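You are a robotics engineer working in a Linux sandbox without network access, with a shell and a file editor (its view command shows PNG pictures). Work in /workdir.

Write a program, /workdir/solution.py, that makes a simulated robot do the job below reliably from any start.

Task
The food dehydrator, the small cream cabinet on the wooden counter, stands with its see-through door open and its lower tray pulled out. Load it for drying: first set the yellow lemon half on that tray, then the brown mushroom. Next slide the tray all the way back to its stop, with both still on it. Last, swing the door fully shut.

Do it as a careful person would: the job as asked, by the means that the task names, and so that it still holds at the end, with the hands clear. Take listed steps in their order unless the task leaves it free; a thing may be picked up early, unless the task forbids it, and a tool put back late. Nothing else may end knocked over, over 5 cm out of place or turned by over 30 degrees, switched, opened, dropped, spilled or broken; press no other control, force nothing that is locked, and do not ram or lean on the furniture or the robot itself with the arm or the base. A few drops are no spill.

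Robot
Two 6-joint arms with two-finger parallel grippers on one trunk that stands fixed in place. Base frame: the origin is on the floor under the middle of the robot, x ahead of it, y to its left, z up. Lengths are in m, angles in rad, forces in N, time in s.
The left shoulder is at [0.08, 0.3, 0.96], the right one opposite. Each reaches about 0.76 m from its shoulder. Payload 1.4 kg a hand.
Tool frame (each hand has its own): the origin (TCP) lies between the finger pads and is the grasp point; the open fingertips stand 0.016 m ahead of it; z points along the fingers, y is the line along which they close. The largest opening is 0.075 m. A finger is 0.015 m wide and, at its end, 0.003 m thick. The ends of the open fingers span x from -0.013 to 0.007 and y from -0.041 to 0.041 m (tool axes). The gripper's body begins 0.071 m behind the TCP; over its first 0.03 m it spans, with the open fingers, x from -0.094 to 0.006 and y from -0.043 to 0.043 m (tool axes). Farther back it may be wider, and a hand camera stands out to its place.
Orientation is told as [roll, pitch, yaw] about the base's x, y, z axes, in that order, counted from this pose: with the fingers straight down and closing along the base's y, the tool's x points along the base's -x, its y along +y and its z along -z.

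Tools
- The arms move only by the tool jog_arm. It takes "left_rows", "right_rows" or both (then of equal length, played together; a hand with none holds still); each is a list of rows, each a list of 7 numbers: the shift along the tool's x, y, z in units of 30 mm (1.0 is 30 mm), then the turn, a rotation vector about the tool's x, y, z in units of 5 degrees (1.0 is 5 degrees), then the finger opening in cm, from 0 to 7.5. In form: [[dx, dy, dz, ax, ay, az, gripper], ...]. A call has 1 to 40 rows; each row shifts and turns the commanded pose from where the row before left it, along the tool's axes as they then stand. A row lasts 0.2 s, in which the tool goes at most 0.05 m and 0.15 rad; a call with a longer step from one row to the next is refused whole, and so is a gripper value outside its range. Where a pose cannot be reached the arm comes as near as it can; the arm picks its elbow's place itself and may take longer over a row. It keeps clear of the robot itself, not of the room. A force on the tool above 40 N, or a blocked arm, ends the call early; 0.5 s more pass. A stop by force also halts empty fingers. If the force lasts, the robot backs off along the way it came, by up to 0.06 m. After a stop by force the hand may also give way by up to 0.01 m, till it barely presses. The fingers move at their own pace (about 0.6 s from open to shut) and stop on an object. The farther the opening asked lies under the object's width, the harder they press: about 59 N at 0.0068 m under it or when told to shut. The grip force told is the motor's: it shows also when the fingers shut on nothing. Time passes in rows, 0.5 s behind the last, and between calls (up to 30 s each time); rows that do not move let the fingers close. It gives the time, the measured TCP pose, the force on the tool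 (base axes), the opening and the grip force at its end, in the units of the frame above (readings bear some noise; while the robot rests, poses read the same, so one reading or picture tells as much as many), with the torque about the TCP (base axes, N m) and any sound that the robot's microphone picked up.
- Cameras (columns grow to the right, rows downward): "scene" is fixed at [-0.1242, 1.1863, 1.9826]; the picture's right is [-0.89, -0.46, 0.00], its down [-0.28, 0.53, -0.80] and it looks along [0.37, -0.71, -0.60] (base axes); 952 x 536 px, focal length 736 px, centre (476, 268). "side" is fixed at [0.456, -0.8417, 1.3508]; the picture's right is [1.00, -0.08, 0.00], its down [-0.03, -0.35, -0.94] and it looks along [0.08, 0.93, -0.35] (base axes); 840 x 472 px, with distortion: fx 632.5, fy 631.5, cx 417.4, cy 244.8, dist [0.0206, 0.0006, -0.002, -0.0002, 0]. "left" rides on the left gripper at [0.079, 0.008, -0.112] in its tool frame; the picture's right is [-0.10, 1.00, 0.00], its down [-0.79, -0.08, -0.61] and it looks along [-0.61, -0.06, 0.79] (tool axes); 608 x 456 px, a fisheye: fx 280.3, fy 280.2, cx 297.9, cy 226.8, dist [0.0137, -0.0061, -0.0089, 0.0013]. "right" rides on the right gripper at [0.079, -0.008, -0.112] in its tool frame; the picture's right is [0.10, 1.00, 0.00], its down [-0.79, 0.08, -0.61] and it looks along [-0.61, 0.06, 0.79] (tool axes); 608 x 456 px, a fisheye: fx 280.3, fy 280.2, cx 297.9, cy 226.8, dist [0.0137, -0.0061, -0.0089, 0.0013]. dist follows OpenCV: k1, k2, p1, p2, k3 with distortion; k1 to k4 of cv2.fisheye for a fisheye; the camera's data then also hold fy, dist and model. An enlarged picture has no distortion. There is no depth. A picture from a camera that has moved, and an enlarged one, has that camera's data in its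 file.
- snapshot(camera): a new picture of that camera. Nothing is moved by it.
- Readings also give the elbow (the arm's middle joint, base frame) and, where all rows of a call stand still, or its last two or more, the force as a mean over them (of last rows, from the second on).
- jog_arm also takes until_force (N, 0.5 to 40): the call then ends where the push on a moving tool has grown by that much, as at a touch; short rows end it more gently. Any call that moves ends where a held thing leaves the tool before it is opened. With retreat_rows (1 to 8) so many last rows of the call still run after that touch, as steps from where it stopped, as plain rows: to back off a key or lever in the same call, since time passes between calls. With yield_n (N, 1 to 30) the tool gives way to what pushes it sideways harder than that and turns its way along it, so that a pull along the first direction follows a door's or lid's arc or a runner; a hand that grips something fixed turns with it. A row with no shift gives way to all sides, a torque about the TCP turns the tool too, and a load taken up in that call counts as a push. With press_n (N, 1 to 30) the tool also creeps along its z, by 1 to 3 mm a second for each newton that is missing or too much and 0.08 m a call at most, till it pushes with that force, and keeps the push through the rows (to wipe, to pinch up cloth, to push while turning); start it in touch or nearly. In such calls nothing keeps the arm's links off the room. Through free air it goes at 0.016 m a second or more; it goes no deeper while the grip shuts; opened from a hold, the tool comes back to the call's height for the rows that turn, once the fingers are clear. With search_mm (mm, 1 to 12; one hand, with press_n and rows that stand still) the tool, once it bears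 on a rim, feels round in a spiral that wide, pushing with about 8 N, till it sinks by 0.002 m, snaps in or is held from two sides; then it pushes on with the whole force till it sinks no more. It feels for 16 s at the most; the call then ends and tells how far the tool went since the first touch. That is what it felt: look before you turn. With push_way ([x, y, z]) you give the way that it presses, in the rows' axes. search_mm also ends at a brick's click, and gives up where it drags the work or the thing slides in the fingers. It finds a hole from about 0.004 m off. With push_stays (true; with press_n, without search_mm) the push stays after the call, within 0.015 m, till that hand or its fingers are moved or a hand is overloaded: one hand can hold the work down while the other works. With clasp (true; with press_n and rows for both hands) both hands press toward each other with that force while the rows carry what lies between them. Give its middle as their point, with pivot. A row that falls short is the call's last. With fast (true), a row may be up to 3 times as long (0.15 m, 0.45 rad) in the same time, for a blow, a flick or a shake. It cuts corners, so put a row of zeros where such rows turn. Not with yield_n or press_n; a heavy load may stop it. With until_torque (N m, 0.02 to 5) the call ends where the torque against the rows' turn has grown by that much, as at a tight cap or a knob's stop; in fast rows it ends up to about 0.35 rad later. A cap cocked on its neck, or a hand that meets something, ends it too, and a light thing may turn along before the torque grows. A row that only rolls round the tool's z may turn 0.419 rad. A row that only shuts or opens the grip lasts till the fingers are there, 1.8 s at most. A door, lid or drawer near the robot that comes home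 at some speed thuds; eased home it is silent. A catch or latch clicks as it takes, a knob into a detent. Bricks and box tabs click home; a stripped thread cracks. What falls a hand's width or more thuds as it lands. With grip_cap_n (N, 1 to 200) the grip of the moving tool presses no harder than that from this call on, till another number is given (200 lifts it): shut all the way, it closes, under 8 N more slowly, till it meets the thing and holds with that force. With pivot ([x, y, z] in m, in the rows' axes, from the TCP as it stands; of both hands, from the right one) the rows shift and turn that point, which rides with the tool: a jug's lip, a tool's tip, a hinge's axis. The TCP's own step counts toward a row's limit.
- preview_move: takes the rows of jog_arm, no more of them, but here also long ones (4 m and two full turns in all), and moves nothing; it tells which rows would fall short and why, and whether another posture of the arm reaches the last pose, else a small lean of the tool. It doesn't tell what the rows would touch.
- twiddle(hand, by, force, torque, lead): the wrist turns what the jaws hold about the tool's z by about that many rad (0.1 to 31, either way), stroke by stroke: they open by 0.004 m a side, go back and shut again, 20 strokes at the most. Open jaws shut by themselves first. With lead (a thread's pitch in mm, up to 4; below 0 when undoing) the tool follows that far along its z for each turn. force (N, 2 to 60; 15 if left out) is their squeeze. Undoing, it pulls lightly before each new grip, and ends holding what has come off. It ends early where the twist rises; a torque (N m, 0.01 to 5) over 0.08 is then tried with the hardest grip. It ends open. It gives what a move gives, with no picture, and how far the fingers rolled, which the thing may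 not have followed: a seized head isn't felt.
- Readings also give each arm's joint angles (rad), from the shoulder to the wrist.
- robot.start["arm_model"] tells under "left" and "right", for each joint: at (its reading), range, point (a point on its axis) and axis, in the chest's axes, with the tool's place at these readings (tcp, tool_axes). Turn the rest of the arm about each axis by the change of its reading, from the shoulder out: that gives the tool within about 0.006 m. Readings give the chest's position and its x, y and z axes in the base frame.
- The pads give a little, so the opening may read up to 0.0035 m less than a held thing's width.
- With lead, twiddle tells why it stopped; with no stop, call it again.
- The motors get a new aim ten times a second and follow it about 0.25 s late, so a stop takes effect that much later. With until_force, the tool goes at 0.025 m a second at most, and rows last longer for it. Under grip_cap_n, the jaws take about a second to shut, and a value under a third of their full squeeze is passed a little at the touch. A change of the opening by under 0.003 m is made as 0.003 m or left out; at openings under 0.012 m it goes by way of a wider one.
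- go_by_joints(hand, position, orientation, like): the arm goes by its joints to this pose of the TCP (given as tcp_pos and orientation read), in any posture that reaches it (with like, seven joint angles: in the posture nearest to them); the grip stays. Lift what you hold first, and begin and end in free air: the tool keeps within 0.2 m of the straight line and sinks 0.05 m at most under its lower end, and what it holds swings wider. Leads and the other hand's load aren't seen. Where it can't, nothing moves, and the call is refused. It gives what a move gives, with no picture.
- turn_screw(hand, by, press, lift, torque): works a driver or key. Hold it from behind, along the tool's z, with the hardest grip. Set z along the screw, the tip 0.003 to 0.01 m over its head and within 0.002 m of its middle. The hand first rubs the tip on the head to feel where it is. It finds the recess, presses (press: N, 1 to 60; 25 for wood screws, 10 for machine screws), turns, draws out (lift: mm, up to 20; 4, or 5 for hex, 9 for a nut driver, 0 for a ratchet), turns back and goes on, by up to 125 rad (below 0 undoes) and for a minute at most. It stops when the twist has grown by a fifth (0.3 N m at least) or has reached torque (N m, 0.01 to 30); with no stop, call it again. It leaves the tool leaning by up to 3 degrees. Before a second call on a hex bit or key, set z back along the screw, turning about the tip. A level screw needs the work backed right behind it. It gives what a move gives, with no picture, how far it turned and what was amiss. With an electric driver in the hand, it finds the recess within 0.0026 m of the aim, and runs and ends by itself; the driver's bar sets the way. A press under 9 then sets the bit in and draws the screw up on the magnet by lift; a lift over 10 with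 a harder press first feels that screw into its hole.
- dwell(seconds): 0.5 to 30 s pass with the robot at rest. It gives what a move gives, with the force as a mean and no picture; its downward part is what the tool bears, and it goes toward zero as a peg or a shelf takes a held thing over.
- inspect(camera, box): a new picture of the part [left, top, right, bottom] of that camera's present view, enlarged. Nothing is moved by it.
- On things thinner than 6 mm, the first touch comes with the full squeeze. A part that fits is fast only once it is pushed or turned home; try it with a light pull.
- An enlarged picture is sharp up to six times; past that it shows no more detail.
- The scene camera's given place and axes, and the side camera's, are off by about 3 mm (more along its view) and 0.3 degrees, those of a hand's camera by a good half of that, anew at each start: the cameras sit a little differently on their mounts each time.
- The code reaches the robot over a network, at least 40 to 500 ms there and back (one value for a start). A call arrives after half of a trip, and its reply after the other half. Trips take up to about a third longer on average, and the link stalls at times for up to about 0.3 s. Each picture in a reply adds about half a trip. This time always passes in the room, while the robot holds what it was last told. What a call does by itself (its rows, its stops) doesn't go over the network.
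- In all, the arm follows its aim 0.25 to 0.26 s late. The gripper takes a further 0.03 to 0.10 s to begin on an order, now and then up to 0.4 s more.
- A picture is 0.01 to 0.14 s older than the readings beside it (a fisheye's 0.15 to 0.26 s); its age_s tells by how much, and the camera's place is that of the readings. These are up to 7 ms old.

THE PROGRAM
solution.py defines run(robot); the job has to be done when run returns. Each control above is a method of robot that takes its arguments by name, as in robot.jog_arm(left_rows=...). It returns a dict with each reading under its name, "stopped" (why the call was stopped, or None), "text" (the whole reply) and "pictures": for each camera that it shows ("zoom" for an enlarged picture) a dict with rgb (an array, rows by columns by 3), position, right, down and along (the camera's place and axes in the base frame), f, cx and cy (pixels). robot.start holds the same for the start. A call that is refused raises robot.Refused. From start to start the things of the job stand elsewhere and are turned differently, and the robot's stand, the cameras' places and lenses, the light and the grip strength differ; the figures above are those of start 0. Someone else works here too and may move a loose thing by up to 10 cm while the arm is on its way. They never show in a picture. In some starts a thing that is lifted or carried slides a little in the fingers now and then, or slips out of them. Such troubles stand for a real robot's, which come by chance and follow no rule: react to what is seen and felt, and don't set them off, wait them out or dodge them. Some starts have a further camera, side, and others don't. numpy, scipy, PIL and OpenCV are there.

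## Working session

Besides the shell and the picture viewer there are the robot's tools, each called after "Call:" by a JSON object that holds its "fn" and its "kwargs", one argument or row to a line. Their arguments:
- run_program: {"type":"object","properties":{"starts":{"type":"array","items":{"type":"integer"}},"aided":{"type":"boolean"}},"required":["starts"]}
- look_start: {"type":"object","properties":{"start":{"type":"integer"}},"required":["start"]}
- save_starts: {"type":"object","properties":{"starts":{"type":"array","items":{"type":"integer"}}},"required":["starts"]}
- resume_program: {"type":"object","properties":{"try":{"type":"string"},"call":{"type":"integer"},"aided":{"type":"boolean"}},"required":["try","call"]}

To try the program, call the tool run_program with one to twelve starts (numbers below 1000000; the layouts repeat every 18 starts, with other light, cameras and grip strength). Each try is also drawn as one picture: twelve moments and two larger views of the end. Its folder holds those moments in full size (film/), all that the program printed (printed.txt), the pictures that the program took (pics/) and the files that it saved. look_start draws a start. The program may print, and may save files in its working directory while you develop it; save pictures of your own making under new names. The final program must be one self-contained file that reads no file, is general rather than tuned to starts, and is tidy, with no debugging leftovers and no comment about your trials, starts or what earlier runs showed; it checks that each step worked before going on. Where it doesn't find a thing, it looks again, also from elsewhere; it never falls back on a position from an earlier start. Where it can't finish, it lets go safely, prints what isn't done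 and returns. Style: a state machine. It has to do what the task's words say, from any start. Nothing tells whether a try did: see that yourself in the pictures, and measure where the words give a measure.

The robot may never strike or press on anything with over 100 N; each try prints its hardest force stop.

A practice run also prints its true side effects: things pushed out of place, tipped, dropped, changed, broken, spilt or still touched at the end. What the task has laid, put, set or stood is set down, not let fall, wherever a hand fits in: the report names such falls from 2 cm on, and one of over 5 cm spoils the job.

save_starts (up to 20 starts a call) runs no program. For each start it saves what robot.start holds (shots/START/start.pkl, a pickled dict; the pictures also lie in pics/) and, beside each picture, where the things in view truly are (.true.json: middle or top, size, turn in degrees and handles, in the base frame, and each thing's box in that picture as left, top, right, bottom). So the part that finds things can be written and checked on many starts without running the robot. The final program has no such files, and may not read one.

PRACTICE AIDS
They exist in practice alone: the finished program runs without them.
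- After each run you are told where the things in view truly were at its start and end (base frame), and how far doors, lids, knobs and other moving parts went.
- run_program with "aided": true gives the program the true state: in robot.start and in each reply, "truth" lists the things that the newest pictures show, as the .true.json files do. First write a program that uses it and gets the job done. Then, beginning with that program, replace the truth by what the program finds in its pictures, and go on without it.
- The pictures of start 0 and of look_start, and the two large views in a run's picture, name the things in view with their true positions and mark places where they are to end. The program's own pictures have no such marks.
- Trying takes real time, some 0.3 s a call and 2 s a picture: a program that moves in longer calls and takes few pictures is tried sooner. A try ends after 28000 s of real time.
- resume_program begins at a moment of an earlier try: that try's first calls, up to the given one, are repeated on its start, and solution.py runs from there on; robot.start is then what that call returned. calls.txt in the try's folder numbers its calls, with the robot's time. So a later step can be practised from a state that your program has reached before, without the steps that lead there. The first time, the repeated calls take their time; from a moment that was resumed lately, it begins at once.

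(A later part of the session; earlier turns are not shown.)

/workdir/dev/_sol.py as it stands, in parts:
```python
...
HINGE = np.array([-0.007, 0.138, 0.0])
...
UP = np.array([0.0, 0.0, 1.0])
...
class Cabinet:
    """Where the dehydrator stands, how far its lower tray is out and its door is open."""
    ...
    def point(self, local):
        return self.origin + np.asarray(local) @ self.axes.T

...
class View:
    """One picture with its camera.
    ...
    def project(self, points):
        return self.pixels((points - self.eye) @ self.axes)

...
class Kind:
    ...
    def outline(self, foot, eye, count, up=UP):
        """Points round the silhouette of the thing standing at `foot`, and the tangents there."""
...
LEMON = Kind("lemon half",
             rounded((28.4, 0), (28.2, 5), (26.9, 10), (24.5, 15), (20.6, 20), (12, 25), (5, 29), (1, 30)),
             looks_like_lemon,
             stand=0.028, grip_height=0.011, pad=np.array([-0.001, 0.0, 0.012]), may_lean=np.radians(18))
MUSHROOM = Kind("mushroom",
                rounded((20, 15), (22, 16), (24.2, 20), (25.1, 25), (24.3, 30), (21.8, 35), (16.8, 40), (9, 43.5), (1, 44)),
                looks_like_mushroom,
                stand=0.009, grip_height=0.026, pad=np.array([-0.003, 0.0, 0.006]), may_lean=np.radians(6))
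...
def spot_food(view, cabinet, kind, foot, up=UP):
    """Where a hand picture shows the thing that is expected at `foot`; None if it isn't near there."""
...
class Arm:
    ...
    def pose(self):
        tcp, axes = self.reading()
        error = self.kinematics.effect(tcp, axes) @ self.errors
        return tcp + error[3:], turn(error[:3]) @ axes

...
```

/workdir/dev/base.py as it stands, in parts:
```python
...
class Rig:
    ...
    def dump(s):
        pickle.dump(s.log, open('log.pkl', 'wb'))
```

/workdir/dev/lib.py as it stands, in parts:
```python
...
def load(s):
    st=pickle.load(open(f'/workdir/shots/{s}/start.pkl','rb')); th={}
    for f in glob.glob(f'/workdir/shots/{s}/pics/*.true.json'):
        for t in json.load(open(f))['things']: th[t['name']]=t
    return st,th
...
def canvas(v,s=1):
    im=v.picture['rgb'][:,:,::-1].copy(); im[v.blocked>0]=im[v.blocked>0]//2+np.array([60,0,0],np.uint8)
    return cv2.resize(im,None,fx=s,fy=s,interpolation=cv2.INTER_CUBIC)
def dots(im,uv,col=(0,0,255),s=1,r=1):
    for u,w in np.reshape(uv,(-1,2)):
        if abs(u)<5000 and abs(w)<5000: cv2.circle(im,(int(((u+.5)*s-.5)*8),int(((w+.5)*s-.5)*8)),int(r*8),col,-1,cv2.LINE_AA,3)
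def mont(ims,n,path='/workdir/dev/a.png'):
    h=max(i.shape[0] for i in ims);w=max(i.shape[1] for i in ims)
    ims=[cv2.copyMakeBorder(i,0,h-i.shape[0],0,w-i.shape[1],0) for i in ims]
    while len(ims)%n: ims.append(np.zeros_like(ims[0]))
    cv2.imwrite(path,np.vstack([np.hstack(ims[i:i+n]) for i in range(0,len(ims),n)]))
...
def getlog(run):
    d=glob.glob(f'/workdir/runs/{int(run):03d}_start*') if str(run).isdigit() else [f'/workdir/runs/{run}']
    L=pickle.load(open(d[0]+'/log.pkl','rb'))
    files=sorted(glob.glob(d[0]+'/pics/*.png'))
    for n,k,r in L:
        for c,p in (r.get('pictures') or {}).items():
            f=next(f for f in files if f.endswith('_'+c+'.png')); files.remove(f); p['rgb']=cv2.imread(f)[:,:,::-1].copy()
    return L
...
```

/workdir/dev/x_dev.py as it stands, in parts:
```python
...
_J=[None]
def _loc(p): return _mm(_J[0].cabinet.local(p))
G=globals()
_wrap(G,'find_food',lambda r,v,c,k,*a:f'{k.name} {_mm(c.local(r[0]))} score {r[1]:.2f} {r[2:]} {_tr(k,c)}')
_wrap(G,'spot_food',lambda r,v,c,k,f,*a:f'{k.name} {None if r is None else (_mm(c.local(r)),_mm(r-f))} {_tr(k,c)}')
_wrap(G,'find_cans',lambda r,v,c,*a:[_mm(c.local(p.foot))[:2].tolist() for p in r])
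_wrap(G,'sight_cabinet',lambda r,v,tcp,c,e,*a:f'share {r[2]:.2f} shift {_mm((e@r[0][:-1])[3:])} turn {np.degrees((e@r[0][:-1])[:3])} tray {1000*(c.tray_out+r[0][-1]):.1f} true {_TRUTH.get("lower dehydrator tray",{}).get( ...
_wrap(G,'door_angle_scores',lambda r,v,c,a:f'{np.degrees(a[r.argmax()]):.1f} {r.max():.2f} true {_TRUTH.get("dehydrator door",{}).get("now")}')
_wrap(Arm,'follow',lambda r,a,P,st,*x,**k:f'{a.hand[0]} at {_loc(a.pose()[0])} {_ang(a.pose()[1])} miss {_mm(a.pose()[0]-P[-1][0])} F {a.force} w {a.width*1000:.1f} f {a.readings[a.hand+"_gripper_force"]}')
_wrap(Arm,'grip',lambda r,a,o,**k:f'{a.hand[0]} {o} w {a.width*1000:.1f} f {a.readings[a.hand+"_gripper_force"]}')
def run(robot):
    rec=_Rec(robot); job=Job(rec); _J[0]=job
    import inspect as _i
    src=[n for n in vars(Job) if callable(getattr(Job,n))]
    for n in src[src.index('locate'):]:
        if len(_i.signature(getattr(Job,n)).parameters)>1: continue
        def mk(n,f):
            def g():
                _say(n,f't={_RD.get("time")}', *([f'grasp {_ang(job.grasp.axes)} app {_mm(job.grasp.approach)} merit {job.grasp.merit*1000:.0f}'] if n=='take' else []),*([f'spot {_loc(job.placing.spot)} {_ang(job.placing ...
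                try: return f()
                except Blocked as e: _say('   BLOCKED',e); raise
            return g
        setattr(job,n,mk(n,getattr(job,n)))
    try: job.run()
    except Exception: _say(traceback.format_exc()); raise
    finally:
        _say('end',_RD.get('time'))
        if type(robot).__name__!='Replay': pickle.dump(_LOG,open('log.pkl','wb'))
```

```bash
cd /workdir; cat > solution.py <<'E'
import numpy as np
def run(robot):
    def show(tag,r): print(tag,f"t={r['time']} w={r['right_grip_width']*1000:.1f} f={r['right_gripper_force']} {r['stopped'] or ''} {r.get('heard','')}")
    def g(w,n=1,row=[0]*6,**k):
        show(f'{w} {k}',robot.jog_arm(right_rows=[list(row)+[w/10]]*n,**k))
    def d(): show(' dwell',robot.dwell(seconds=0.5))
    for cap in (1.5,2,2.5):
        g(0,grip_cap_n=cap); d(); d(); d()
        g(62); 
E
```

```text
(no output)
```

Call:
{"fn": "resume_program", "kwargs": {
  "try": "007_start5",
  "call": 39,
  "aided": true
}}

```text
start 5: the program ran to its end; ended at 103 s after 15 calls; force stops 0; side effects: none; picture: runs/009_start5/film.png
truly, at the start (base frame, m): lemon half middle [0.616, -0.079, 0.915], turned 55.0 degrees; lower dehydrator tray mesh top [0.69, 0.13, 0.943], turned -90.0 degrees; mushroom middle [0.568, -0.248, 0.922], turned 50.0 degrees; lower dehydrator tray middle [0.687, 0.13, 0.943], slid to 0.16 (shut 0.0, open 0.17); dehydrator door middle [0.576, 0.311, 1.0], turned to 108.0 degrees (shut 0.0, open 110.0); empty ginger ale can middle [0.6, -0.335, 0.944], turned -90.0 degrees; empty lemonade can middle [0.61, -0.42, 0.944], turned -90.0 degrees; tumble dryer start button middle [0.501, 0.515, 0.76], slid to -0.0 (shut 0.0, open 0.002); rechargeable battery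 middle [0.68, -0.55, 0.907], turned -90.0 degrees; tumble dryer power button middle [0.501, 0.62, 0.76], slid to -0.0 (shut 0.0, open 0.002); rechargeable battery middle [0.692, -0.59, 0.907], turned -81.0 degrees; rechargeable battery middle [0.68, -0.63, 0.907], turned -72.0 degrees
truly, at the end (base frame, m): lemon half middle [0.654, 0.106, 0.959], turned 68.0 degrees; lower dehydrator tray mesh top [0.69, 0.13, 0.943], turned -90.0 degrees; mushroom middle [0.568, -0.246, 0.922], turned 51.0 degrees; lower dehydrator tray middle [0.687, 0.13, 0.943], slid to 0.16 (shut 0.0, open 0.17); dehydrator door middle [0.576, 0.311, 1.0], turned to 108.0 degrees (shut 0.0, open 110.0); empty ginger ale can middle [0.6, -0.335, 0.944], turned -90.0 degrees; empty lemonade can middle [0.61, -0.42, 0.944], turned -90.0 degrees; tumble dryer start button middle [0.501, 0.515, 0.76], slid to -0.0 (shut 0.0, open 0.002); rechargeable battery middle [0.68, -0.55, 0.907], turned -90.0 degrees; rechargeable battery middle [0.692, -0.59, 0.907], turned -81.0 degrees; dehydrator dial middle [0.709, 0.04, 1.13], turned to 0.0 degrees (shut 0.0, open 180.0); charger switch middle [0.808, -0.55, 0.927], turned to -7.0 degrees (shut -7.0, open 7.0); battery charger middle [0.845, -0.52, 0.915], turned -90.0 degrees; tumble dryer power button middle [0.501, 0.62, 0.76], slid to -0.0 (shut 0.0, open 0.002); rechargeable battery middle [0.68, -0.63, 0.907], turned -72.0 degrees; left charger contact middle [0.882, -0.495, 0.931], slid to -0.0 (shut 0.0, open 0.007)
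truly, parts that move: lower dehydrator tray slides from 0 (shut) to 170 (open) mm: 160 at the start, 160 to 160 on the way, 160 at the end; dehydrator door turns from 0 (shut) to 110 (open) degrees: 108 at the start, 108 to 108 on the way, 108 at the end; tumble dryer start button slides from 0 (shut) to 2 (open) mm: -0 at the start, -0 to -0 on the way, -0 at the end; tumble dryer power button slides from 0 (shut) to 2 (open) mm: -0 at the start, -0 to -0 on the way, -0 at the end; dehydrator dial turns from 0 (shut) to 180 (open) degrees: 0 at the start, 0 to 0 on the way, 0 at the end; charger switch turns from -7 (shut) to 7 (open) degrees: -7 at the start, -7 to -7 on the way, -7 at the end; left charger contact slides from 0 (shut) to 7 (open) mm: -0 at the start, -0 to -0 on the way, -0 at the end
0 {'grip_cap_n': 1.5} t=87.1 w=47.3 f=2.6  
 dwell t=88.2 w=47.3 f=2.4  
 dwell t=89.3 w=47.3 f=2.3  
 dwell t=90.5 w=47.3 f=2.6  
62 {} t=91.5 w=62.2 f=0.0  
0 {'grip_cap_n': 2} t=93.2 w=47.8 f=2.2  
 dwell t=94.3 w=47.8 f=2.0  
 dwell t=95.4 w=47.8 f=2.0  
 dwell t=96.5 w=47.8 f=2.0  
62 {} t=97.5 w=61.7 f=0.1  
0 {'grip_cap_n': 2.5} t=99.1 w=46.5 f=3.9  
 dwell t=100.2 w=46.5 f=3.7  
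 dwell t=101.3 w=46.5 f=3.3  
 dwell t=102.4 w=46.5 f=3.5  
62 {} t=103.4 w=61.5 f=0.1
```

```bash
cd /workdir; cat > solution.py <<'E'
import numpy as np
def run(robot):
    def g(w,n=1,row=[0]*6,**k):
        r=robot.jog_arm(right_rows=[list(row)+[w/10]]*n,**k); return f"{r['right_grip_width']*1000:.1f}/{r['right_gripper_force']}{'!' if r['stopped'] else ''}"
    for cap,start in ((1,62),(1.5,62),(2,62),(2,75),(2,56),(2.5,62)):
        out=[]
        for i in range(12):
            g(start); out.append(g(0,2,grip_cap_n=cap))
        print(cap,start,' '.join(out))
    g(62)
E
```

```text
(no output)
```

Call:
{"fn": "resume_program", "kwargs": {
  "try": "007_start5",
  "call": 39
}}

```text
start 5: the program ran to its end; ended at 312 s after 145 calls; force stops 0; side effects: none; picture: runs/010_start5/film.png
truly, at the start (base frame, m): lemon half middle [0.616, -0.079, 0.915], turned 55.0 degrees; lower dehydrator tray mesh top [0.69, 0.13, 0.943], turned -90.0 degrees; mushroom middle [0.568, -0.248, 0.922], turned 50.0 degrees; lower dehydrator tray middle [0.687, 0.13, 0.943], slid to 0.16 (shut 0.0, open 0.17); dehydrator door middle [0.576, 0.311, 1.0], turned to 108.0 degrees (shut 0.0, open 110.0); empty ginger ale can middle [0.6, -0.335, 0.944], turned -90.0 degrees; empty lemonade can middle [0.61, -0.42, 0.944], turned -90.0 degrees; tumble dryer start button middle [0.501, 0.515, 0.76], slid to -0.0 (shut 0.0, open 0.002); rechargeable battery middle [0.68, -0.55, 0.907], turned -90.0 degrees; tumble dryer power button middle [0.501, 0.62, 0.76], slid to -0.0 (shut 0.0, open 0.002); rechargeable battery middle [0.692, -0.59, 0.907], turned -81.0 degrees; rechargeable battery middle [0.68, -0.63, 0.907], turned -72.0 degrees
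truly, at the end (base frame, m): lemon half middle [0.654, 0.106, 0.959], turned 68.0 degrees; lower dehydrator tray mesh top [0.69, 0.13, 0.943], turned -90.0 degrees; mushroom middle [0.568, -0.247, 0.922], turned 52.0 degrees; lower dehydrator tray middle [0.687, 0.13, 0.943], slid to 0.16 (shut 0.0, open 0.17); dehydrator door middle [0.576, 0.311, 1.0], turned to 108.0 degrees (shut 0.0, open 110.0); empty ginger ale can middle [0.6, -0.335, 0.944], turned -90.0 degrees; empty lemonade can middle [0.61, -0.42, 0.944], turned -90.0 degrees; tumble dryer start button middle [0.501, 0.515, 0.76], slid to -0.0 (shut 0.0, open 0.002); rechargeable battery middle [0.68, -0.55, 0.907], turned -90.0 degrees; rechargeable battery middle [0.692, -0.59, 0.907], turned -81.0 degrees; dehydrator dial middle [0.709, 0.04, 1.13], turned to 0.0 degrees (shut 0.0, open 180.0); charger switch middle [0.808, -0.55, 0.927], turned to -7.0 degrees (shut -7.0, open 7.0); battery charger middle [0.845, -0.52, 0.915], turned -90.0 degrees; tumble dryer power button middle [0.501, 0.62, 0.76], slid to -0.0 (shut 0.0, open 0.002); rechargeable battery middle [0.68, -0.63, 0.907], turned -72.0 degrees; left charger contact middle [0.882, -0.495, 0.931], slid to -0.0 (shut 0.0, open 0.007)
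truly, parts that move: lower dehydrator tray slides from 0 (shut) to 170 (open) mm: 160 at the start, 160 to 160 on the way, 160 at the end; dehydrator door turns from 0 (shut) to 110 (open) degrees: 108 at the start, 108 to 108 on the way, 108 at the end; tumble dryer start button slides from 0 (shut) to 2 (open) mm: -0 at the start, -0 to -0 on the way, -0 at the end; tumble dryer power button slides from 0 (shut) to 2 (open) mm: -0 at the start, -0 to -0 on the way, -0 at the end; dehydrator dial turns from 0 (shut) to 180 (open) degrees: 0 at the start, 0 to 0 on the way, 0 at the end; charger switch turns from -7 (shut) to 7 (open) degrees: -7 at the start, -7 to -7 on the way, -7 at the end; left charger contact slides from 0 (shut) to 7 (open) mm: -0 at the start, -0 to -0 on the way, -0 at the end
1 62 47.3/2.8 47.0/2.8 45.7/5.8 46.2/1.3 46.5/1.7 46.5/0.8 46.0/1.5 46.2/1.7 44.2/5.1 46.5/1.1 46.0/1.8 46.2/1.3
1.5 62 45.0/3.2 46.2/1.3 46.5/1.0 46.7/1.6 46.0/1.5 44.2/6.0 46.5/1.1 45.2/2.8 44.2/5.7 46.5/1.2 46.7/0.8 43.5/8.1
2 62 44.0/7.3 46.2/1.7 42.8/13.6 43.0/6.0 43.2/5.4 44.0/3.3 44.0/3.7 43.2/5.2 44.7/2.2 44.2/3.2 44.2/4.2 44.0/2.9
2 75 45.2/2.0 45.2/2.2 45.2/1.9 45.2/1.7 45.2/1.3 45.5/1.1 45.5/1.1 45.2/1.6 45.2/1.7 45.2/1.5 45.2/1.8 45.2/1.6
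2 56 44.0/3.9 44.0/3.3 44.5/2.6 43.0/6.2 44.5/2.9 44.2/2.7 44.0/3.3 44.5/2.9 44.2/2.8 44.0/4.0 44.5/3.2 43.0/7.1
2.5 62 44.0/3.8 44.7/3.0 43.0/6.0 44.0/3.9 44.0/3.4 44.0/3.2 44.0/3.9 44.5/2.6 45.0/2.0 43.0/5.7 44.0/4.2 44.5/3.0
```

```bash
cd /workdir/dev; python3 -c "
from lib import *
print({ (str(load(s)[1]['mushroom'].get('size')),str(load(s)[1]['lemon half'].get('size'))) for s in range(18)})
print(load(0)[1]['mushroom'])"
cd /workdir; cat > solution.py <<'E'
import numpy as np
def run(robot):
    def g(w,n=1,row=[0]*6,**k):
        r=robot.jog_arm(right_rows=[list(row)+[w/10]]*n,**k); return f"{r['right_grip_width']*1000:.1f}/{r['right_gripper_force']}{'!' if r['stopped'] else ''}"
    g(62,grip_cap_n=200)
    for to,start in ((47,62),(46,62),(46,75),(46,52),(45,62)):
        out=[]
        for i in range(10):
            g(start); out.append(g(to,2))
        print(to,start,' '.join(out))
    g(62)
E
```

```text
{('[0.05, 0.05, 0.044]', '[0.058, 0.058, 0.03]')}
{'name': 'mushroom', 'centre': [0.684, -0.282, 0.922], 'size': [0.05, 0.05, 0.044], 'yaw': -33.0, 'tilt': 0, 'foot_top_z': [0.9, 0.944], 'box': [31, 363, 59, 396]}
```

Call:
{"fn": "resume_program", "kwargs": {
  "try": "007_start5",
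  "call": 39
}}

```text
start 5: the program ran to its end; ended at 195 s after 102 calls; force stops 0; side effects: mushroom broken; picture: runs/011_start5/film.png
truly, at the start (base frame, m): lemon half middle [0.616, -0.079, 0.915], turned 55.0 degrees; lower dehydrator tray mesh top [0.69, 0.13, 0.943], turned -90.0 degrees; mushroom middle [0.568, -0.248, 0.922], turned 50.0 degrees; lower dehydrator tray middle [0.687, 0.13, 0.943], slid to 0.16 (shut 0.0, open 0.17); dehydrator door middle [0.576, 0.311, 1.0], turned to 108.0 degrees (shut 0.0, open 110.0); empty ginger ale can middle [0.6, -0.335, 0.944], turned -90.0 degrees; empty lemonade can middle [0.61, -0.42, 0.944], turned -90.0 degrees; tumble dryer start button middle [0.501, 0.515, 0.76], slid to -0.0 (shut 0.0, open 0.002); rechargeable battery middle [0.68, -0.55, 0.907], turned -90.0 degrees; tumble dryer power button middle [0.501, 0.62, 0.76], slid to -0.0 (shut 0.0, open 0.002); rechargeable battery middle [0.692, -0.59, 0.907], turned -81.0 degrees; rechargeable battery middle [0.68, -0.63, 0.907], turned -72.0 degrees
truly, at the end (base frame, m): lemon half middle [0.654, 0.106, 0.959], turned 68.0 degrees; lower dehydrator tray mesh top [0.69, 0.13, 0.943], turned -90.0 degrees; mushroom middle [0.567, -0.246, 0.922], turned 51.0 degrees; lower dehydrator tray middle [0.687, 0.13, 0.943], slid to 0.16 (shut 0.0, open 0.17); dehydrator door middle [0.576, 0.311, 1.0], turned to 108.0 degrees (shut 0.0, open 110.0); empty ginger ale can middle [0.6, -0.335, 0.944], turned -90.0 degrees; empty lemonade can middle [0.61, -0.42, 0.944], turned -90.0 degrees; tumble dryer start button middle [0.501, 0.515, 0.76], slid to -0.0 (shut 0.0, open 0.002); rechargeable battery middle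 [0.68, -0.55, 0.907], turned -90.0 degrees; rechargeable battery middle [0.692, -0.59, 0.907], turned -81.0 degrees; dehydrator dial middle [0.709, 0.04, 1.13], turned to 0.0 degrees (shut 0.0, open 180.0); charger switch middle [0.808, -0.55, 0.927], turned to -7.0 degrees (shut -7.0, open 7.0); battery charger middle [0.845, -0.52, 0.915], turned -90.0 degrees; tumble dryer power button middle [0.501, 0.62, 0.76], slid to -0.0 (shut 0.0, open 0.002); rechargeable battery middle [0.68, -0.63, 0.907], turned -72.0 degrees; left charger contact middle [0.882, -0.495, 0.931], slid to -0.0 (shut 0.0, open 0.007)
truly, parts that move: lower dehydrator tray slides from 0 (shut) to 170 (open) mm: 160 at the start, 160 to 160 on the way, 160 at the end; dehydrator door turns from 0 (shut) to 110 (open) degrees: 108 at the start, 108 to 108 on the way, 108 at the end; tumble dryer start button slides from 0 (shut) to 2 (open) mm: -0 at the start, -0 to -0 on the way, -0 at the end; tumble dryer power button slides from 0 (shut) to 2 (open) mm: -0 at the start, -0 to -0 on the way, -0 at the end; dehydrator dial turns from 0 (shut) to 180 (open) degrees: 0 at the start, 0 to 0 on the way, 0 at the end; charger switch turns from -7 (shut) to 7 (open) degrees: -7 at the start, -7 to -7 on the way, -7 at the end; left charger contact slides from 0 (shut) to 7 (open) mm: -0 at the start, -0 to -0 on the way, -0 at the end
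47 62 47.3/2.3 46.0/4.8! 47.5/1.6 46.5/4.3! 46.2/4.6! 45.0/7.3! 47.5/2.0 46.0/4.3! 47.5/1.8 46.0/4.0!
46 62 46.7/3.0 46.5/3.9 45.7/0.0! 45.7/0.0 45.7/0.2 45.7/0.1 45.7/0.1 45.7/0.0 45.7/0.1 45.7/0.1
46 75 45.7/0.1 45.7/0.1 45.7/0.0 45.7/0.1 45.7/0.1 45.7/0.0 45.7/0.1 45.7/0.1 45.7/0.0 45.7/0.0
46 52 45.7/0.0 45.7/0.0 45.7/0.1 45.7/0.1 45.7/0.1 45.7/0.0 45.7/0.2 45.7/0.2 45.7/0.1 45.7/0.1
45 62 44.7/0.1 44.7/0.1 44.7/0.0 44.7/0.1 44.7/0.1 44.7/0.1 44.7/0.0 44.7/0.1 44.7/0.1 44.7/0.1
```

```bash
cd /workdir; grep -n "grip" runs/007_start5/dev.txt | cut -c1-200 | head; cat > solution.py <<'E'
import numpy as np
def run(robot):
    def g(w,n=1,row=[0]*6,**k):
        r=robot.jog_arm(right_rows=[list(row)+[w/10]]*n,**k); return f"{r['right_grip_width']*1000:.1f}/{r['right_gripper_force']}{'!' if r['stopped'] else ''}"
    for cap,start in ((3,72),(4,75),(5,72),(4,72)):
        out=[]
        for i in range(14):
            g(start); out.append(g(0,2,grip_cap_n=cap))
        print(cap,start,' '.join(out))
    g(72)
E
```

```text
10:    grip #7 r 0.075 w 75.0 f 0.1
20:    grip #15 r 0.05329999999999999 w 55.0 f 4.6
34:    grip #26 r 0.0708 w 71.0 f 0.0
43:    grip #32 r 0.075 w 75.0 f 0.0
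```

Call:
{"fn": "resume_program", "kwargs": {
  "try": "007_start5",
  "call": 14
}}

```text
start 5: the program ran to its end; ended at 207 s after 113 calls; force stops 0; side effects: none; picture: runs/012_start5/film.png
truly, at the start (base frame, m): lemon half middle [0.616, -0.079, 0.915], turned 55.0 degrees; lower dehydrator tray mesh top [0.69, 0.13, 0.943], turned -90.0 degrees; mushroom middle [0.568, -0.248, 0.922], turned 50.0 degrees; lower dehydrator tray middle [0.687, 0.13, 0.943], slid to 0.16 (shut 0.0, open 0.17); dehydrator door middle [0.576, 0.311, 1.0], turned to 108.0 degrees (shut 0.0, open 110.0); empty ginger ale can middle [0.6, -0.335, 0.944], turned -90.0 degrees; empty lemonade can middle [0.61, -0.42, 0.944], turned -90.0 degrees; tumble dryer start button middle [0.501, 0.515, 0.76], slid to -0.0 (shut 0.0, open 0.002); rechargeable battery middle [0.68, -0.55, 0.907], turned -90.0 degrees; tumble dryer power button middle [0.501, 0.62, 0.76], slid to -0.0 (shut 0.0, open 0.002); rechargeable battery middle [0.692, -0.59, 0.907], turned -81.0 degrees; rechargeable battery middle [0.68, -0.63, 0.907], turned -72.0 degrees
truly, at the end (base frame, m): lemon half middle [0.617, -0.081, 0.915], turned 57.0 degrees; lower dehydrator tray mesh top [0.69, 0.13, 0.943], turned -90.0 degrees; mushroom middle [0.568, -0.248, 0.922], turned 50.0 degrees; lower dehydrator tray middle [0.687, 0.13, 0.943], slid to 0.16 (shut 0.0, open 0.17); dehydrator door middle [0.576, 0.311, 1.0], turned to 108.0 degrees (shut 0.0, open 110.0); empty ginger ale can middle [0.6, -0.335, 0.944], turned -90.0 degrees; dehydrator dial middle [0.709, 0.04, 1.13], turned to 0.0 degrees (shut 0.0, open 180.0); tumble dryer start button middle [0.501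, 0.515, 0.76], slid to -0.0 (shut 0.0, open 0.002); upper dehydrator tray middle [0.847, 0.13, 1.018], slid to 0.0 (shut 0.0, open 0.17); empty lemonade can middle [0.61, -0.42, 0.944], turned -90.0 degrees; food dehydrator middle [0.85, 0.13, 1.03], turned -90.0 degrees; tumble dryer power button middle [0.501, 0.62, 0.76], slid to -0.0 (shut 0.0, open 0.002); food dehydrator cord middle [1.049, -0.012, 0.933]
truly, parts that move: lower dehydrator tray slides from 0 (shut) to 170 (open) mm: 160 at the start, 160 to 160 on the way, 160 at the end; dehydrator door turns from 0 (shut) to 110 (open) degrees: 108 at the start, 108 to 108 on the way, 108 at the end; tumble dryer start button slides from 0 (shut) to 2 (open) mm: -0 at the start, -0 to -0 on the way, -0 at the end; tumble dryer power button slides from 0 (shut) to 2 (open) mm: -0 at the start, -0 to -0 on the way, -0 at the end; dehydrator dial turns from 0 (shut) to 180 (open) degrees: 0 at the start, 0 to 0 on the way, 0 at the end; upper dehydrator tray slides from 0 (shut) to 170 (open) mm: 0 at the start, 0 to 0 on the way, 0 at the end; clothes peg jaw turns from 0 (shut) to 14 (open) degrees: -0 at the start, -0 to -0 on the way, -0 at the end; clothes peg jaw turns from 0 (shut) to 14 (open) degrees: -0 at the start, -0 to -0 on the way, -0 at the end
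3 72 55.0/4.7 53.5/5.7 56.3/2.3 54.8/6.1 56.0/1.6 55.0/5.1 54.8/6.2 56.3/1.5 54.0/8.5 56.5/2.0 54.2/8.0 55.3/4.7 56.3/2.5 56.5/1.9
4 75 56.0/2.7 55.3/5.6 55.5/4.7 55.5/5.6 55.5/4.1 55.3/4.7 55.5/5.2 55.3/5.2 55.5/4.8 55.5/5.3 55.5/5.1 55.5/4.7 56.3/3.7 55.5/4.9
5 72 54.2/6.7 56.3/3.0 55.5/5.1 56.3/3.7 55.5/5.3 56.3/3.2 55.5/5.1 54.5/8.3 55.3/6.0 55.0/6.5 55.5/4.8 54.5/7.3 53.5/4.8 55.5/4.4
4 72 55.5/5.1 54.5/8.4 56.5/2.9 55.5/5.3 54.5/8.1 55.5/4.4 54.5/7.6 54.2/6.9 54.5/8.5 56.3/3.2 56.8/2.3 56.3/2.9 55.5/5.6 56.3/3.6
```

```bash
cd /workdir/dev; cat t_lag.py; python3 t_lag.py 007_start2 70 2>&1 | cut -c1-170 | head -70
```

```text
from lib import *
L=getlog(sys.argv[1]); st=L[0][2]; h='right'; K=Kinematics(st,h); p,R=pose_of(st,h); q0=ik(K,p,R)
np.set_printoptions(precision=2,suppress=True,linewidth=200,formatter={'float':lambda x:f'{x:6.2f}'})
for i,(n,k,r) in enumerate(L[:int(sys.argv[2])]):
    if n!='jog_arm' or h+'_rows' not in k: continue
    qs=[ik(K,p,R)]
    for row in k[h+'_rows']:
        p=p+R@np.array(row[:3])*.03; R=R@turn(np.array(row[3:6])*ROW_TURN); qs.append(ik(K,p,R))
    a,A=pose_of(r,h); q=ik(K,a,A); F=np.r_[r[h+'_wrist_torque'],r[h+'_wrist_force']]; tau=-K.effect(a,A)[:,:6].T@F
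    last=qs[-1]-qs[max(0,len(qs)-5)]
    print(f'{i:3d} d',np.degrees(qs[-1]-q)[:4],'dq',np.degrees(q-q0)[:4],'lastcmd',np.degrees(last)[:4],'tau',tau[:4]); q0=q
  3 d [ -0.07  -0.09  -0.13  -0.16] dq [ 10.60 -34.40   5.14 -13.82] lastcmd [ -7.04  -7.45   2.68  -5.90] tau [ -0.06   0.25   0.66   0.40]
  7 d [ -0.05  -0.13  -0.09  -0.28] dq [ -0.02   0.04  -0.05   0.12] lastcmd [  0.00   0.00   0.00   0.00] tau [ -0.09   0.27   0.82   0.56]
  8 d [ -0.14  -0.01   0.40  -0.96] dq [-11.91  39.07 -16.58 -24.18] lastcmd [ -2.01  11.08  -8.33  -3.37] tau [ -0.23  -0.90  -1.89  -1.32]
 10 d [  0.08   0.57  -0.77  -0.26] dq [  0.18   6.31  -4.36  -3.87] lastcmd [ -0.01   6.86  -5.02  -1.84] tau [ -0.06  -0.41  -1.46  -1.14]
 11 d [ -0.17   0.31  -0.14   0.23] dq [ -0.19   0.84  -1.84   0.99] lastcmd [ -0.45   0.58  -1.20   1.49] tau [ -0.21  -0.83  -1.93  -1.36]
 12 d [  0.02  -1.03   0.40  -0.06] dq [  0.23  -0.22   0.94  -0.72] lastcmd [  0.43  -1.56   1.48  -1.02] tau [  0.42  -0.13  -0.21  -0.13]
 13 d [ -0.05  -0.96  -0.45   0.51] dq [ -0.41  -0.09  -0.32   0.64] lastcmd [ -0.49  -0.03  -1.16   1.22] tau [ -0.43  -1.17  -1.14  -0.55]
 14 d [ -0.01   0.83  -0.85  -0.21] dq [ -0.03   3.36  -2.85  -0.63] lastcmd [  0.01   2.92  -2.52  -0.41] tau [  0.03  -0.18  -1.29  -1.10]
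 16 d [ -0.01   0.51  -0.35  -0.28] dq [  0.00   0.32  -0.49   0.06] lastcmd [  0.00   0.00   0.00   0.00] tau [  0.18  -0.42  -1.26  -0.93]
 17 d [ -0.07  -0.94  -0.24   0.56] dq [  0.04  -6.69   3.87   3.62] lastcmd [  0.00  -2.72   2.07   0.65] tau [ -0.39   0.09   1.45   1.27]
 19 d [ 24.39  28.10 -49.23  14.16] dq [  6.38  -8.07  14.03  -8.05] lastcmd [  2.11   7.11 -11.51   3.81] tau [ -0.41  -0.09   0.10   0.10]
 21 d [ 19.24  16.60 -26.95   4.82] dq [ 24.26  27.52 -50.05  14.15] lastcmd [  0.12   1.80  -0.00  -2.68] tau [ -0.33   1.79   2.14   1.63]
 22 d [ 19.16  17.55 -29.25   6.00] dq [  0.09   0.07   2.30  -1.28] lastcmd [ -0.00   1.01  -0.00  -0.10] tau [  0.39   0.64   0.54   0.28]
 23 d [ 19.08  16.90 -28.97   5.98] dq [ -0.09  -0.04  -0.29   0.33] lastcmd [ -0.17  -0.69   0.00   0.31] tau [ -0.44   0.32   0.33   0.20]
 25 d [ 18.93  15.10 -24.94   3.83] dq [ -0.33   1.86  -4.03   0.73] lastcmd [ -0.48   0.05  -0.00  -1.42] tau [ -0.53  -0.25  -0.88  -0.94]
 26 d [ 18.98  15.57 -25.38   4.39] dq [ -0.19   0.08   0.45  -0.99] lastcmd [ -0.14   0.56  -0.00  -0.43] tau [ -0.69   0.79   0.25  -0.13]
 27 d [ 19.21  15.48 -25.95   5.37] dq [  0.12  -0.25   0.57  -0.13] lastcmd [  0.34  -0.35   0.00   0.86] tau [  0.31  -0.31  -0.18  -0.03]
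 28 d [ 19.03  16.29 -28.30   5.67] dq [ -0.17  -0.32   2.35  -1.68] lastcmd [ -0.34   0.50  -0.00  -1.39] tau [ -0.38   0.36   0.70   0.63]
 29 d [ 19.00  16.74 -29.51   6.14] dq [  0.02  -0.18   1.21  -0.74] lastcmd [ -0.01   0.27  -0.00  -0.27] tau [  0.49   0.42   0.92   0.82]
 30 d [ 19.01  16.90 -30.13   6.72] dq [ -0.01  -0.16   0.62  -0.58] lastcmd [  0.00   0.00   0.00   0.00] tau [ -0.58   0.76   1.05   0.81]
 31 d [ 19.18  10.64 -16.08  -0.54] dq [ -0.09   4.26 -14.05  10.49] lastcmd [  0.06  -1.15   0.00   1.15] tau [ -0.15   0.55   0.40   0.23]
 32 d [ 25.10  20.14 -21.16  -4.92] dq [-16.83 -62.65  64.04  12.60] lastcmd [ -3.84 -11.89  14.85   3.03] tau [ -0.24  -0.40  -0.72  -0.37]
 36 d [ 25.00  20.12 -21.10  -5.46] dq [  0.10   0.02  -0.06   0.55] lastcmd [  0.00   0.00   0.00   0.00] tau [ -0.29  -0.62  -0.78  -0.29]
 37 d [ 25.40  21.95 -30.98   2.62] dq [ -8.03  15.59  22.75 -54.01] lastcmd [ -2.47   8.66   1.11 -15.98] tau [ -0.11   0.46   0.06  -0.07]
 38 d [ 25.39  20.87 -30.39   2.05] dq [ -0.01  -0.64   0.35  -0.77] lastcmd [ -0.02  -1.71   0.94  -1.33] tau [ -0.08  -0.30   0.63   0.44]
 40 d [ 24.35  23.45 -37.48   7.09] dq [  2.47   7.41  -6.61  -0.62] lastcmd [ -0.83   7.65  -7.59  -0.90] tau [ -0.21  -0.48  -1.62  -0.97]
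 41 d [ 24.00  23.83 -40.22   9.43] dq [  0.13   4.27  -2.35  -1.89] lastcmd [ -0.13   2.81  -3.13   0.33] tau [ -0.08  -0.37  -1.49  -0.90]
 43 d [ 23.81  26.14 -46.38  14.07] dq [  1.96   4.58  -5.68   1.19] lastcmd [  0.74   3.58  -6.23   2.69] tau [  0.45  -0.21  -1.26  -0.71]
 45 d [ 23.29  33.76 -63.24  23.54] dq [ -0.23   5.93  -9.60   3.37] lastcmd [ -0.20   7.29 -14.38   7.07] tau [  0.18  -0.37  -1.50  -0.91]
 47 d [ 23.25  33.73 -63.31  23.60] dq [  0.04   0.03   0.06  -0.06] lastcmd [  0.00   0.00   0.00   0.00] tau [ -0.01  -0.16  -0.07  -0.02]
 49 d [ 19.33  19.13 -33.17   7.75] dq [ 20.24  18.20 -45.82  27.99] lastcmd [  1.37   0.66  -0.00  -0.56] tau [  0.08  -1.31  -2.16  -1.75]
 51 d [ 19.30  19.93 -37.45   9.16] dq [  0.26  -0.92   4.29  -3.81] lastcmd [  0.23  -0.12   0.00  -2.40] tau [  0.35   0.22   1.47   1.38]
 52 d [ 19.27  20.96 -38.57   9.87] dq [  0.04  -1.49   1.12  -1.12] lastcmd [  0.02  -0.46   0.00  -0.41] tau [  0.30  -2.03  -1.72  -0.90]
 53 d [ 18.97  21.73 -37.90   9.53] dq [ -0.05   0.17  -0.67   1.18] lastcmd [ -0.36   0.95  -0.00   0.84] tau [  0.58  -0.57  -1.43  -1.21]
 54 d [ 19.08  22.06 -37.92   9.31] dq [ -0.06   0.42   0.02  -0.49] lastcmd [  0.05   0.75  -0.00  -0.71] tau [ -0.16  -0.28  -0.84  -0.75]
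 55 d [ 19.03  23.08 -40.37  11.72] dq [ -0.01   0.30   2.46  -3.72] lastcmd [ -0.05   1.31  -0.00  -1.31] tau [ -0.13   1.89   1.51   0.69]
 56 d [ 18.99  23.35 -40.73  12.26] dq [  0.03   0.01   0.36  -0.83] lastcmd [ -0.01   0.28  -0.00  -0.28] tau [ -0.32   1.52   1.16   0.50]
 57 d [ 18.97  23.68 -41.33  13.11] dq [  0.00  -0.05   0.60  -1.13] lastcmd [ -0.01   0.28  -0.00  -0.28] tau [  0.46   1.04   0.84   0.37]
 58 d [ 18.94  23.66 -41.35  13.16] dq [  0.03   0.02   0.01  -0.05] lastcmd [  0.00   0.00   0.00   0.00] tau [  0.02   1.58   0.99   0.40]
 59 d [ 19.12  19.58 -33.99   8.81] dq [ -0.04   0.65  -7.36   7.70] lastcmd [  0.01  -0.32   0.00   1.57] tau [  0.46  -0.58  -0.64  -0.42]
 60 d [ 24.63  20.67 -21.01  -5.47] dq [-16.98 -55.96  48.29  25.41] lastcmd [ -5.68  -7.72   6.89   8.70] tau [  0.06   0.38   1.82   1.44]
 64 d [ 24.76  20.87 -21.23  -5.55] dq [ -0.13  -0.20   0.22   0.09] lastcmd [  0.00   0.00   0.00   0.00] tau [ -0.11   0.02   0.70   0.65]
 65 d [ 29.54  20.29 -22.31  -3.28] dq [-22.69   7.60  23.30 -40.63] lastcmd [ -6.21   5.43   4.17 -13.20] tau [ -0.04   0.76   0.64   0.19]
 67 d [ 28.95  20.05 -26.91   0.67] dq [ -0.22   7.89  -2.18  -6.40] lastcmd [ -0.63   7.26  -5.57  -1.81] tau [ -0.12  -0.02  -0.98  -0.68]
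 68 d [ 28.75  20.05 -28.99   2.99] dq [  0.00   4.04  -1.90  -2.25] lastcmd [ -0.14   3.03  -3.01   0.05] tau [  0.01  -0.46  -1.57  -0.96]
```

```bash
cd /workdir/dev; cat > replay.py <<'E'
"""replay.py RUN : rerun dev build on a log (same calls), in a temp dir; leaves cases.pkl in the run folder"""
from lib import *
import tempfile,shutil
class Replay:
    class Refused(Exception): pass
    def __init__(s,L): s.L=L; s.start=L[0][2]; s.i=0
    def __getattr__(s,n):
        def f(**k):
            s.i+=1
            if s.i>=len(s.L) or s.L[s.i][0]!=n: raise SystemExit(f'diverged at {s.i}')
            return s.L[s.i][2]
        return f
run=sys.argv[1]; L=getlog(run); d=tempfile.mkdtemp(); os.chdir(d)
G={}; exec(open('/workdir/dev/_sol.py').read()+open('/workdir/dev/x_dev.py').read(),G)
try: G['run'](Replay(L))
except SystemExit as e: print(e)
shutil.copy('cases.pkl',f'/workdir/runs/{run}/cases.pkl'); shutil.copy('dev.txt',f'/workdir/runs/{run}/replay.txt')
E
python3 - <<'E'
import sys; sys.path.insert(0,'/workdir/dev')
s=open('/workdir/dev/x_dev.py').read()
s=s.replace("G=globals()\n","""G=globals()
_CASES=[]
def _pv(v): return {'pic':{**v.picture,'rgb':cv2.imencode('.png',v.picture['rgb'])[1]},'blocked':cv2.imencode('.png',v.blocked)[1]}
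def _keep(name):
    f=G[name]
    def g(v,c,k,*a,**kw):
        if name=='spot_food' or k is LEMON: _CASES.append(dict(fn=name,n=len(_LOG)-1,views=[_pv(x) for x in (v if isinstance(v,list) else [v])],cab=vars(c),kind=k.name,args=[x for x in a if isinstance(x,np.ndarray)],truth=dict(_TRUTH),held=_J[0].load is not None,pose=_J[0].right.pose(),width=_J[0].right.width))
        return f(v,c,k,*a,**kw)
    G[name]=g
_keep('spot_food'); _keep('find_food')
""")
s=s.replace("        if type(robot).__name__","        pickle.dump(_CASES,open('cases.pkl','wb'))\n        if type(robot).__name__")
open('/workdir/dev/x_dev.py','w').write(s)
E
(for r in 007_start2 007_start5; do python3 replay.py $r; done) & (sleep 3; for r in 007_start9 007_start16; do python3 replay.py $r; done); wait; grep -h "spot_food" ../runs/007*/replay.txt | cut -c1-170 | head -60
```

```text
the right arm was stopped: stopped in row 3 (right hand): the held thing left the tool; the commanded pose is now the measured one
no free way for the right arm
no free way for the right arm
no free way for the right arm
no free way for the right arm
no free way for the right arm
no free way for the right arm
no free way for the right arm
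no free way for the right arm
no free way for the right arm
no free way for the right arm
no free way for the right arm
no free way for the right arm
no free way for the right arm
Not done.
the right arm was stopped: stopped in row 9 (right hand): the held thing left the tool; the commanded pose is now the measured one
the right arm was stopped: stopped in row 3 (right hand): the held thing left the tool; the commanded pose is now the measured one
the right arm was stopped: stopped in row 3 (right hand): the held thing left the tool; the commanded pose is now the measured one
no free way for the right arm
no free way for the right arm
no free way for the right arm
no free way for the right arm
no free way for the right arm
no free way for the right arm
no free way for the right arm
no free way for the right arm
no free way for the right arm
no free way for the right arm
no free way for the right arm
no free way for the right arm
no free way for the right arm
Not done.
the right arm was stopped: stopped in row 3 (right hand): the held thing left the tool; the commanded pose is now the measured one
no free way for the right arm
no free way for the right arm
no free way for the right arm
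no free way for the right arm
no free way for the right arm
no free way for the right arm
no free way for the right arm
no free way for the right arm
no free way for the right arm
no free way for the right arm
no free way for the right arm
no free way for the right arm
no free way for the right arm
Not done.
    spot_food #9 lemon half (array([-168.9, -218.4,    1.1]), array([ 5.9, -0.7,  0.4])) true [-176. -218.    0.] tilt 0
    spot_food #13 lemon half (array([-167. , -219.5,    2.5]), array([ 1.9, -1. ,  1.4])) true [-176. -218.    0.] tilt 0
    spot_food #16 lemon half (array([-189.2, -220. ,   31. ]), array([-1.1,  1.8, -0.5])) true [-197. -218.   28.] tilt 0
    spot_food #19 lemon half (array([-81.8,   6.8,  65.8]), array([-3. , -1. , -0.4])) true [-86.   9.  66.] tilt 8
    spot_food #31 mushroom (array([-143.1, -376.1,    2.2]), array([ 2. , -2.8,  1.6])) true [-146. -374.    0.] tilt 0
    spot_food #34 mushroom (array([-141.5, -374.3,    1.8]), array([ 1.6,  1.9, -0.5])) true [-146. -374.    0.] tilt 0
    spot_food #36 mushroom (array([-140.9, -372.9,    2.4]), array([-1.5,  1.8, -2.4])) true [-146. -373.    0.] tilt 1
    spot_food #37 mushroom (array([-141.8, -372.6,    2.2]), array([-0.9,  0.2, -0.1])) true [-146. -373.    0.] tilt 1
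    spot_food #38 mushroom (array([-141.9, -372.7,    2.2]), array([-0., -0.,  0.])) true [-146. -373.    0.] tilt 1
    spot_food #39 mushroom (array([-141.6, -372.7,    2.3]), array([ 0.2, -0. ,  0.1])) true [-146. -373.    0.] tilt 1
    spot_food #40 mushroom (array([-141.4, -372.7,    2.3]), array([ 0.2, -0. ,  0. ])) true [-146. -373.    0.] tilt 1
    spot_food #41 mushroom (array([-141.7, -372.7,    2.3]), array([-0.3,  0.1, -0.1])) true [-146. -372.    0.] tilt 1
    spot_food #42 mushroom (array([-141.5, -372.7,    2.3]), array([ 0.1, -0. ,  0. ])) true [-146. -372.    0.] tilt 1
    spot_food #43 mushroom (array([-141.7, -372.6,    2.3]), array([-0.2,  0.1, -0. ])) true [-146. -372.    0.] tilt 1
    spot_food #44 mushroom (array([-141.4, -372.7,    2.3]), array([ 0.3, -0.1,  0. ])) true [-146. -372.    0.] tilt 1
    spot_food #45 mushroom (array([-141.4, -372.8,    2.3]), array([ 0.1, -0.1,  0. ])) true [-146. -372.    0.] tilt 1
    spot_food #46 mushroom (array([-142. , -372.6,    2.2]), array([-0.6,  0.1, -0.1])) true [-146. -372.    0.] tilt 1
    spot_food #47 mushroom (array([-141.8, -372.7,    2.2]), array([ 0.1, -0. ,  0. ])) true [-146. -372.    0.] tilt 1
    spot_food #48 mushroom (array([-142.2, -372.5,    2.2]), array([-0.4,  0.1, -0. ])) true [-146. -372.    0.] tilt 1
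    spot_food #9 lemon half (array([ -67.1, -350.4,    6.4]), array([ 5. , -3.2,  5.4])) true [ -74. -348.    0.] tilt 0
    spot_food #15 lemon half (array([ -66.9, -350.5,   10.1]), array([ 0.2, -0.1,  3.7])) true [ -74. -348.    0.] tilt 0
    spot_food #18 lemon half (array([ -92.9, -351.8,   38.8]), array([-1.8, -1.9, -0. ])) true [ -99. -350.   29.] tilt 0
    spot_food #20 lemon half None true [-132. -302.    0.] tilt 0
    spot_food #24 lemon half None true [-132. -302.    0.] tilt 0
    spot_food #39 lemon half (array([-129.2, -280.8,   10.6]), array([ 1. , 20.4,  9.6])) true [ -89. -264.    0.] tilt 0
    spot_food #42 lemon half (array([-110.1, -260.5,    5.2]), array([19.2, 20.3, -5.4])) true [ -89. -264.    0.] tilt 0
    spot_food #44 lemon half (array([ -78.9, -259.7,    4.5]), array([31.1,  0.6, -0.6])) true [ -89. -264.    0.] tilt 0
    spot_food #46 lemon half (array([ -79. , -261.7,    5.4]), array([-0.1, -2. ,  0.9])) true [ -89. -264.    0.] tilt 0
    spot_food #48 lemon half (array([ -81.4, -258.7,    5.2]), array([-2.1,  2.5,  0.4])) true [ -89. -262.    0.] tilt 0
    spot_food #50 lemon half (array([-75.4, -12.4,  57.5]), array([4.2, 3.1, 2.3])) true [-84. -17.  56.] tilt 1
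    spot_food #66 mushroom (array([-193.1, -435.8,    1.9]), array([ 1. , -2.8,  0.7])) true [-197. -433.    0.] tilt 0
    spot_food #69 mushroom (array([-195.2, -435.6,    1.6]), array([-2.1,  0.2, -0.4])) true [-197. -433.    0.] tilt 0
    spot_food #72 mushroom (array([-220.9, -428.2,   35.1]), array([-1.7,  0.6,  0.2])) true [-222. -427.   34.] tilt 0
    spot_food #74 mushroom (array([-86.1, -80.9,  67.6]), array([7.9, 9.4, 1.5])) true [-95. -86.  66.] tilt 1
    spot_food #101 lemon half (array([77.3, -1.9, 54.4]), array([ 4. ,  7. , 10.6])) true [78. -9. 44.] tilt 0
    spot_food #101 mushroom (array([ 54.8, -89.6,  43.3]), array([ 1.7, -1.6, -0.6])) true [ 56. -89.  44.] tilt 0
    spot_food #10 lemon half (array([ -98. , -207.3,   -0.5]), array([ 5.2,  1.4, -1.1])) true [-104. -209.    0.] tilt 0
    spot_food #14 lemon half (array([ -97.4, -206.7,    0.3]), array([0.6, 0.5, 0.8])) true [-104. -209.    0.] tilt 0
    spot_food #17 lemon half (array([-120.8, -214.1,   25.2]), array([-0.5,  0.8, -0.1])) true [-126. -218.   25.] tilt 0
    spot_food #21 lemon half (array([-63.3, -34.9,  70.4]), array([-4. , -1.4, -0.2])) true [-69. -35.  71.] tilt 19
    spot_food #35 mushroom (array([-145.6, -377.4,    2.1]), array([ 6.7, -0.3,  1.7])) true [-152. -378.    0.] tilt 0
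    spot_food #39 mushroom (array([-143.1, -379.4,    2.1]), array([ 2.5, -2. ,  0. ])) true [-152. -378.    0.] tilt 0
    spot_food #41 mushroom (array([-138.7, -376.2,    2.8]), array([ 2. ,  3.3, -1.3])) true [-153. -376.    0.] tilt 0
    spot_food #42 mushroom (array([-145.3, -375.7,    1.5]), array([-6.6,  0.4, -1.3])) true [-153. -376.    0.] tilt 0
    spot_food #43 mushroom (array([-142.5, -376. ,    2.2]), array([ 2.8, -0.3,  0.6])) true [-153. -376.    0.] tilt 0
    spot_food #44 mushroom (array([-144.8, -375.9,    1.7]), array([-2.2,  0.1, -0.5])) true [-153. -376.    0.] tilt 0
    spot_food #45 mushroom (array([-146.6, -375.4,    1.3]), array([-1.8,  0.4, -0.4])) true [-153. -376.    0.] tilt 0
    spot_food #46 mushroom (array([-147.3, -375.4,    1.3]), array([-0.8, -0. , -0. ])) true [-153. -376.    0.] tilt 0
    spot_food #47 mushroom (array([-145. , -375.6,    1.6]), array([ 2.3, -0.2,  0.3])) true [-153. -376.    0.] tilt 0
    spot_food #48 mushroom (array([-146.3, -375.5,    1.5]), array([-1.3,  0.1, -0.1])) true [-153. -376.    0.] tilt 0
    spot_food #49 mushroom (array([-143.9, -375.7,    1.9]), array([ 2.4, -0.2,  0.4])) true [-153. -376.    0.] tilt 0
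    spot_food #50 mushroom (array([-146.4, -375.4,    1.4]), array([-2.5,  0.3, -0.6])) true [-153. -376.    0.] tilt 0
    spot_food #51 mushroom (array([-144.3, -375.6,    1.8]), array([ 2.2, -0.2,  0.5])) true [-153. -376.    0.] tilt 0
    spot_food #52 mushroom (array([-146.6, -375.3,    1.3]), array([-2.4,  0.3, -0.5])) true [-153. -376.    0.] tilt 0
    spot_food #53 mushroom (array([-144. , -375.6,    1.9]), array([ 2.6, -0.3,  0.5])) true [-153. -376.    0.] tilt 0
    spot_food #9 lemon half (array([ -41.1, -406.2,   -0.3]), array([ 4.9, -4.4, -0.7])) true [ -46. -403.    0.] tilt 0
    spot_food #12 lemon half (array([ -42.6, -405.7,    1.2]), array([-1.5,  0.6,  1.4])) true [ -46. -403.    0.] tilt 0
    spot_food #15 lemon half (array([ -69.3, -398. ,   25. ]), array([-2.5,  0. , -1.8])) true [ -72. -398.   24.] tilt 1
    spot_food #20 lemon half (array([-79. ,   7.2,  65.7]), array([-0.6,  0.3,  0. ])) true [-84.   5.  67.] tilt 8
    spot_food #32 mushroom (array([-189. , -426.2,    0.5]), array([ 3. , -3.6, -0.6])) true [-192. -424.    0.] tilt 0
```

```bash
cd /workdir/dev; cat >> lib.py <<'E'
def cases(pat,fn):
    out=[]
    for f in sorted(glob.glob(f'/workdir/runs/{pat}/cases.pkl')):
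        for c in pickle.load(open(f,'rb')):
            if c['fn']!=fn: continue
            c['run']=f.split('/')[-2]; c['cab']=Cabinet(**c['cab']); out.append(c)
    return out
def views_of(c):
    vs=[]
    for p in c['views']:
        v=View({**p['pic'],'rgb':cv2.imdecode(p['pic']['rgb'],-1)}); v.blocked=cv2.imdecode(p['blocked'],-1); vs.append(v)
    return vs
def true_foot(c,kind):
    t=c['truth'].get(kind.name); h=c['truth'].get('dehydrator door')
    return c['cab'].point(np.array(t['centre'])-[0,0,kind.height/2]-(np.array(h['pivot'])-HINGE))
def kind_of(c): return LEMON if c['kind'].startswith('lemon') else MUSHROOM
def crop(im,uv,r,s=1):
    u,v=(np.array(uv)*s).astype(int); r=int(r*s); im=cv2.copyMakeBorder(im,2*r,2*r,2*r,2*r,0); u=np.clip(u,-r,im.shape[1]-3*r-1); v=np.clip(v,-r,im.shape[0]-3*r-1); return im[v+r:v+3*r,u+r:u+3*r]
E
cat > t_spot.py <<'E'
from lib import *
ims=[]
for c in cases('007*','spot_food'):
    if (c['run'],c['n']) not in [('007_start16',9),('007_start16',13),('007_start16',31),('007_start16',34),('007_start2',9),('007_start2',15),('007_start2',39),('007_start2',42),('007_start5',39),('007_start5',14),('007_start2',74),('007_start2',50)]: continue
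    v=views_of(c)[0]; k=kind_of(c); f=spot_food(v,c['cab'],k,*c['args']); t=true_foot(c,k); im=canvas(v,2)
    up=c['args'][1] if len(c['args'])>1 else UP
    dots(im,v.project(k.outline(t,v.eye,40,up)[0]),(0,255,0),2,1.2)
    if f is not None: dots(im,v.project(k.outline(f,v.eye,40,up)[0]),(0,0,255),2,1.2)
    im=crop(im,v.project(t+k.middle*UP),95,2); cv2.putText(im,f"{c['run']} {c['n']}",(5,15),0,.5,(255,255,255)); ims.append(im)
mont(ims,4)
E
python3 t_spot.py
```

```text
(no output)
```

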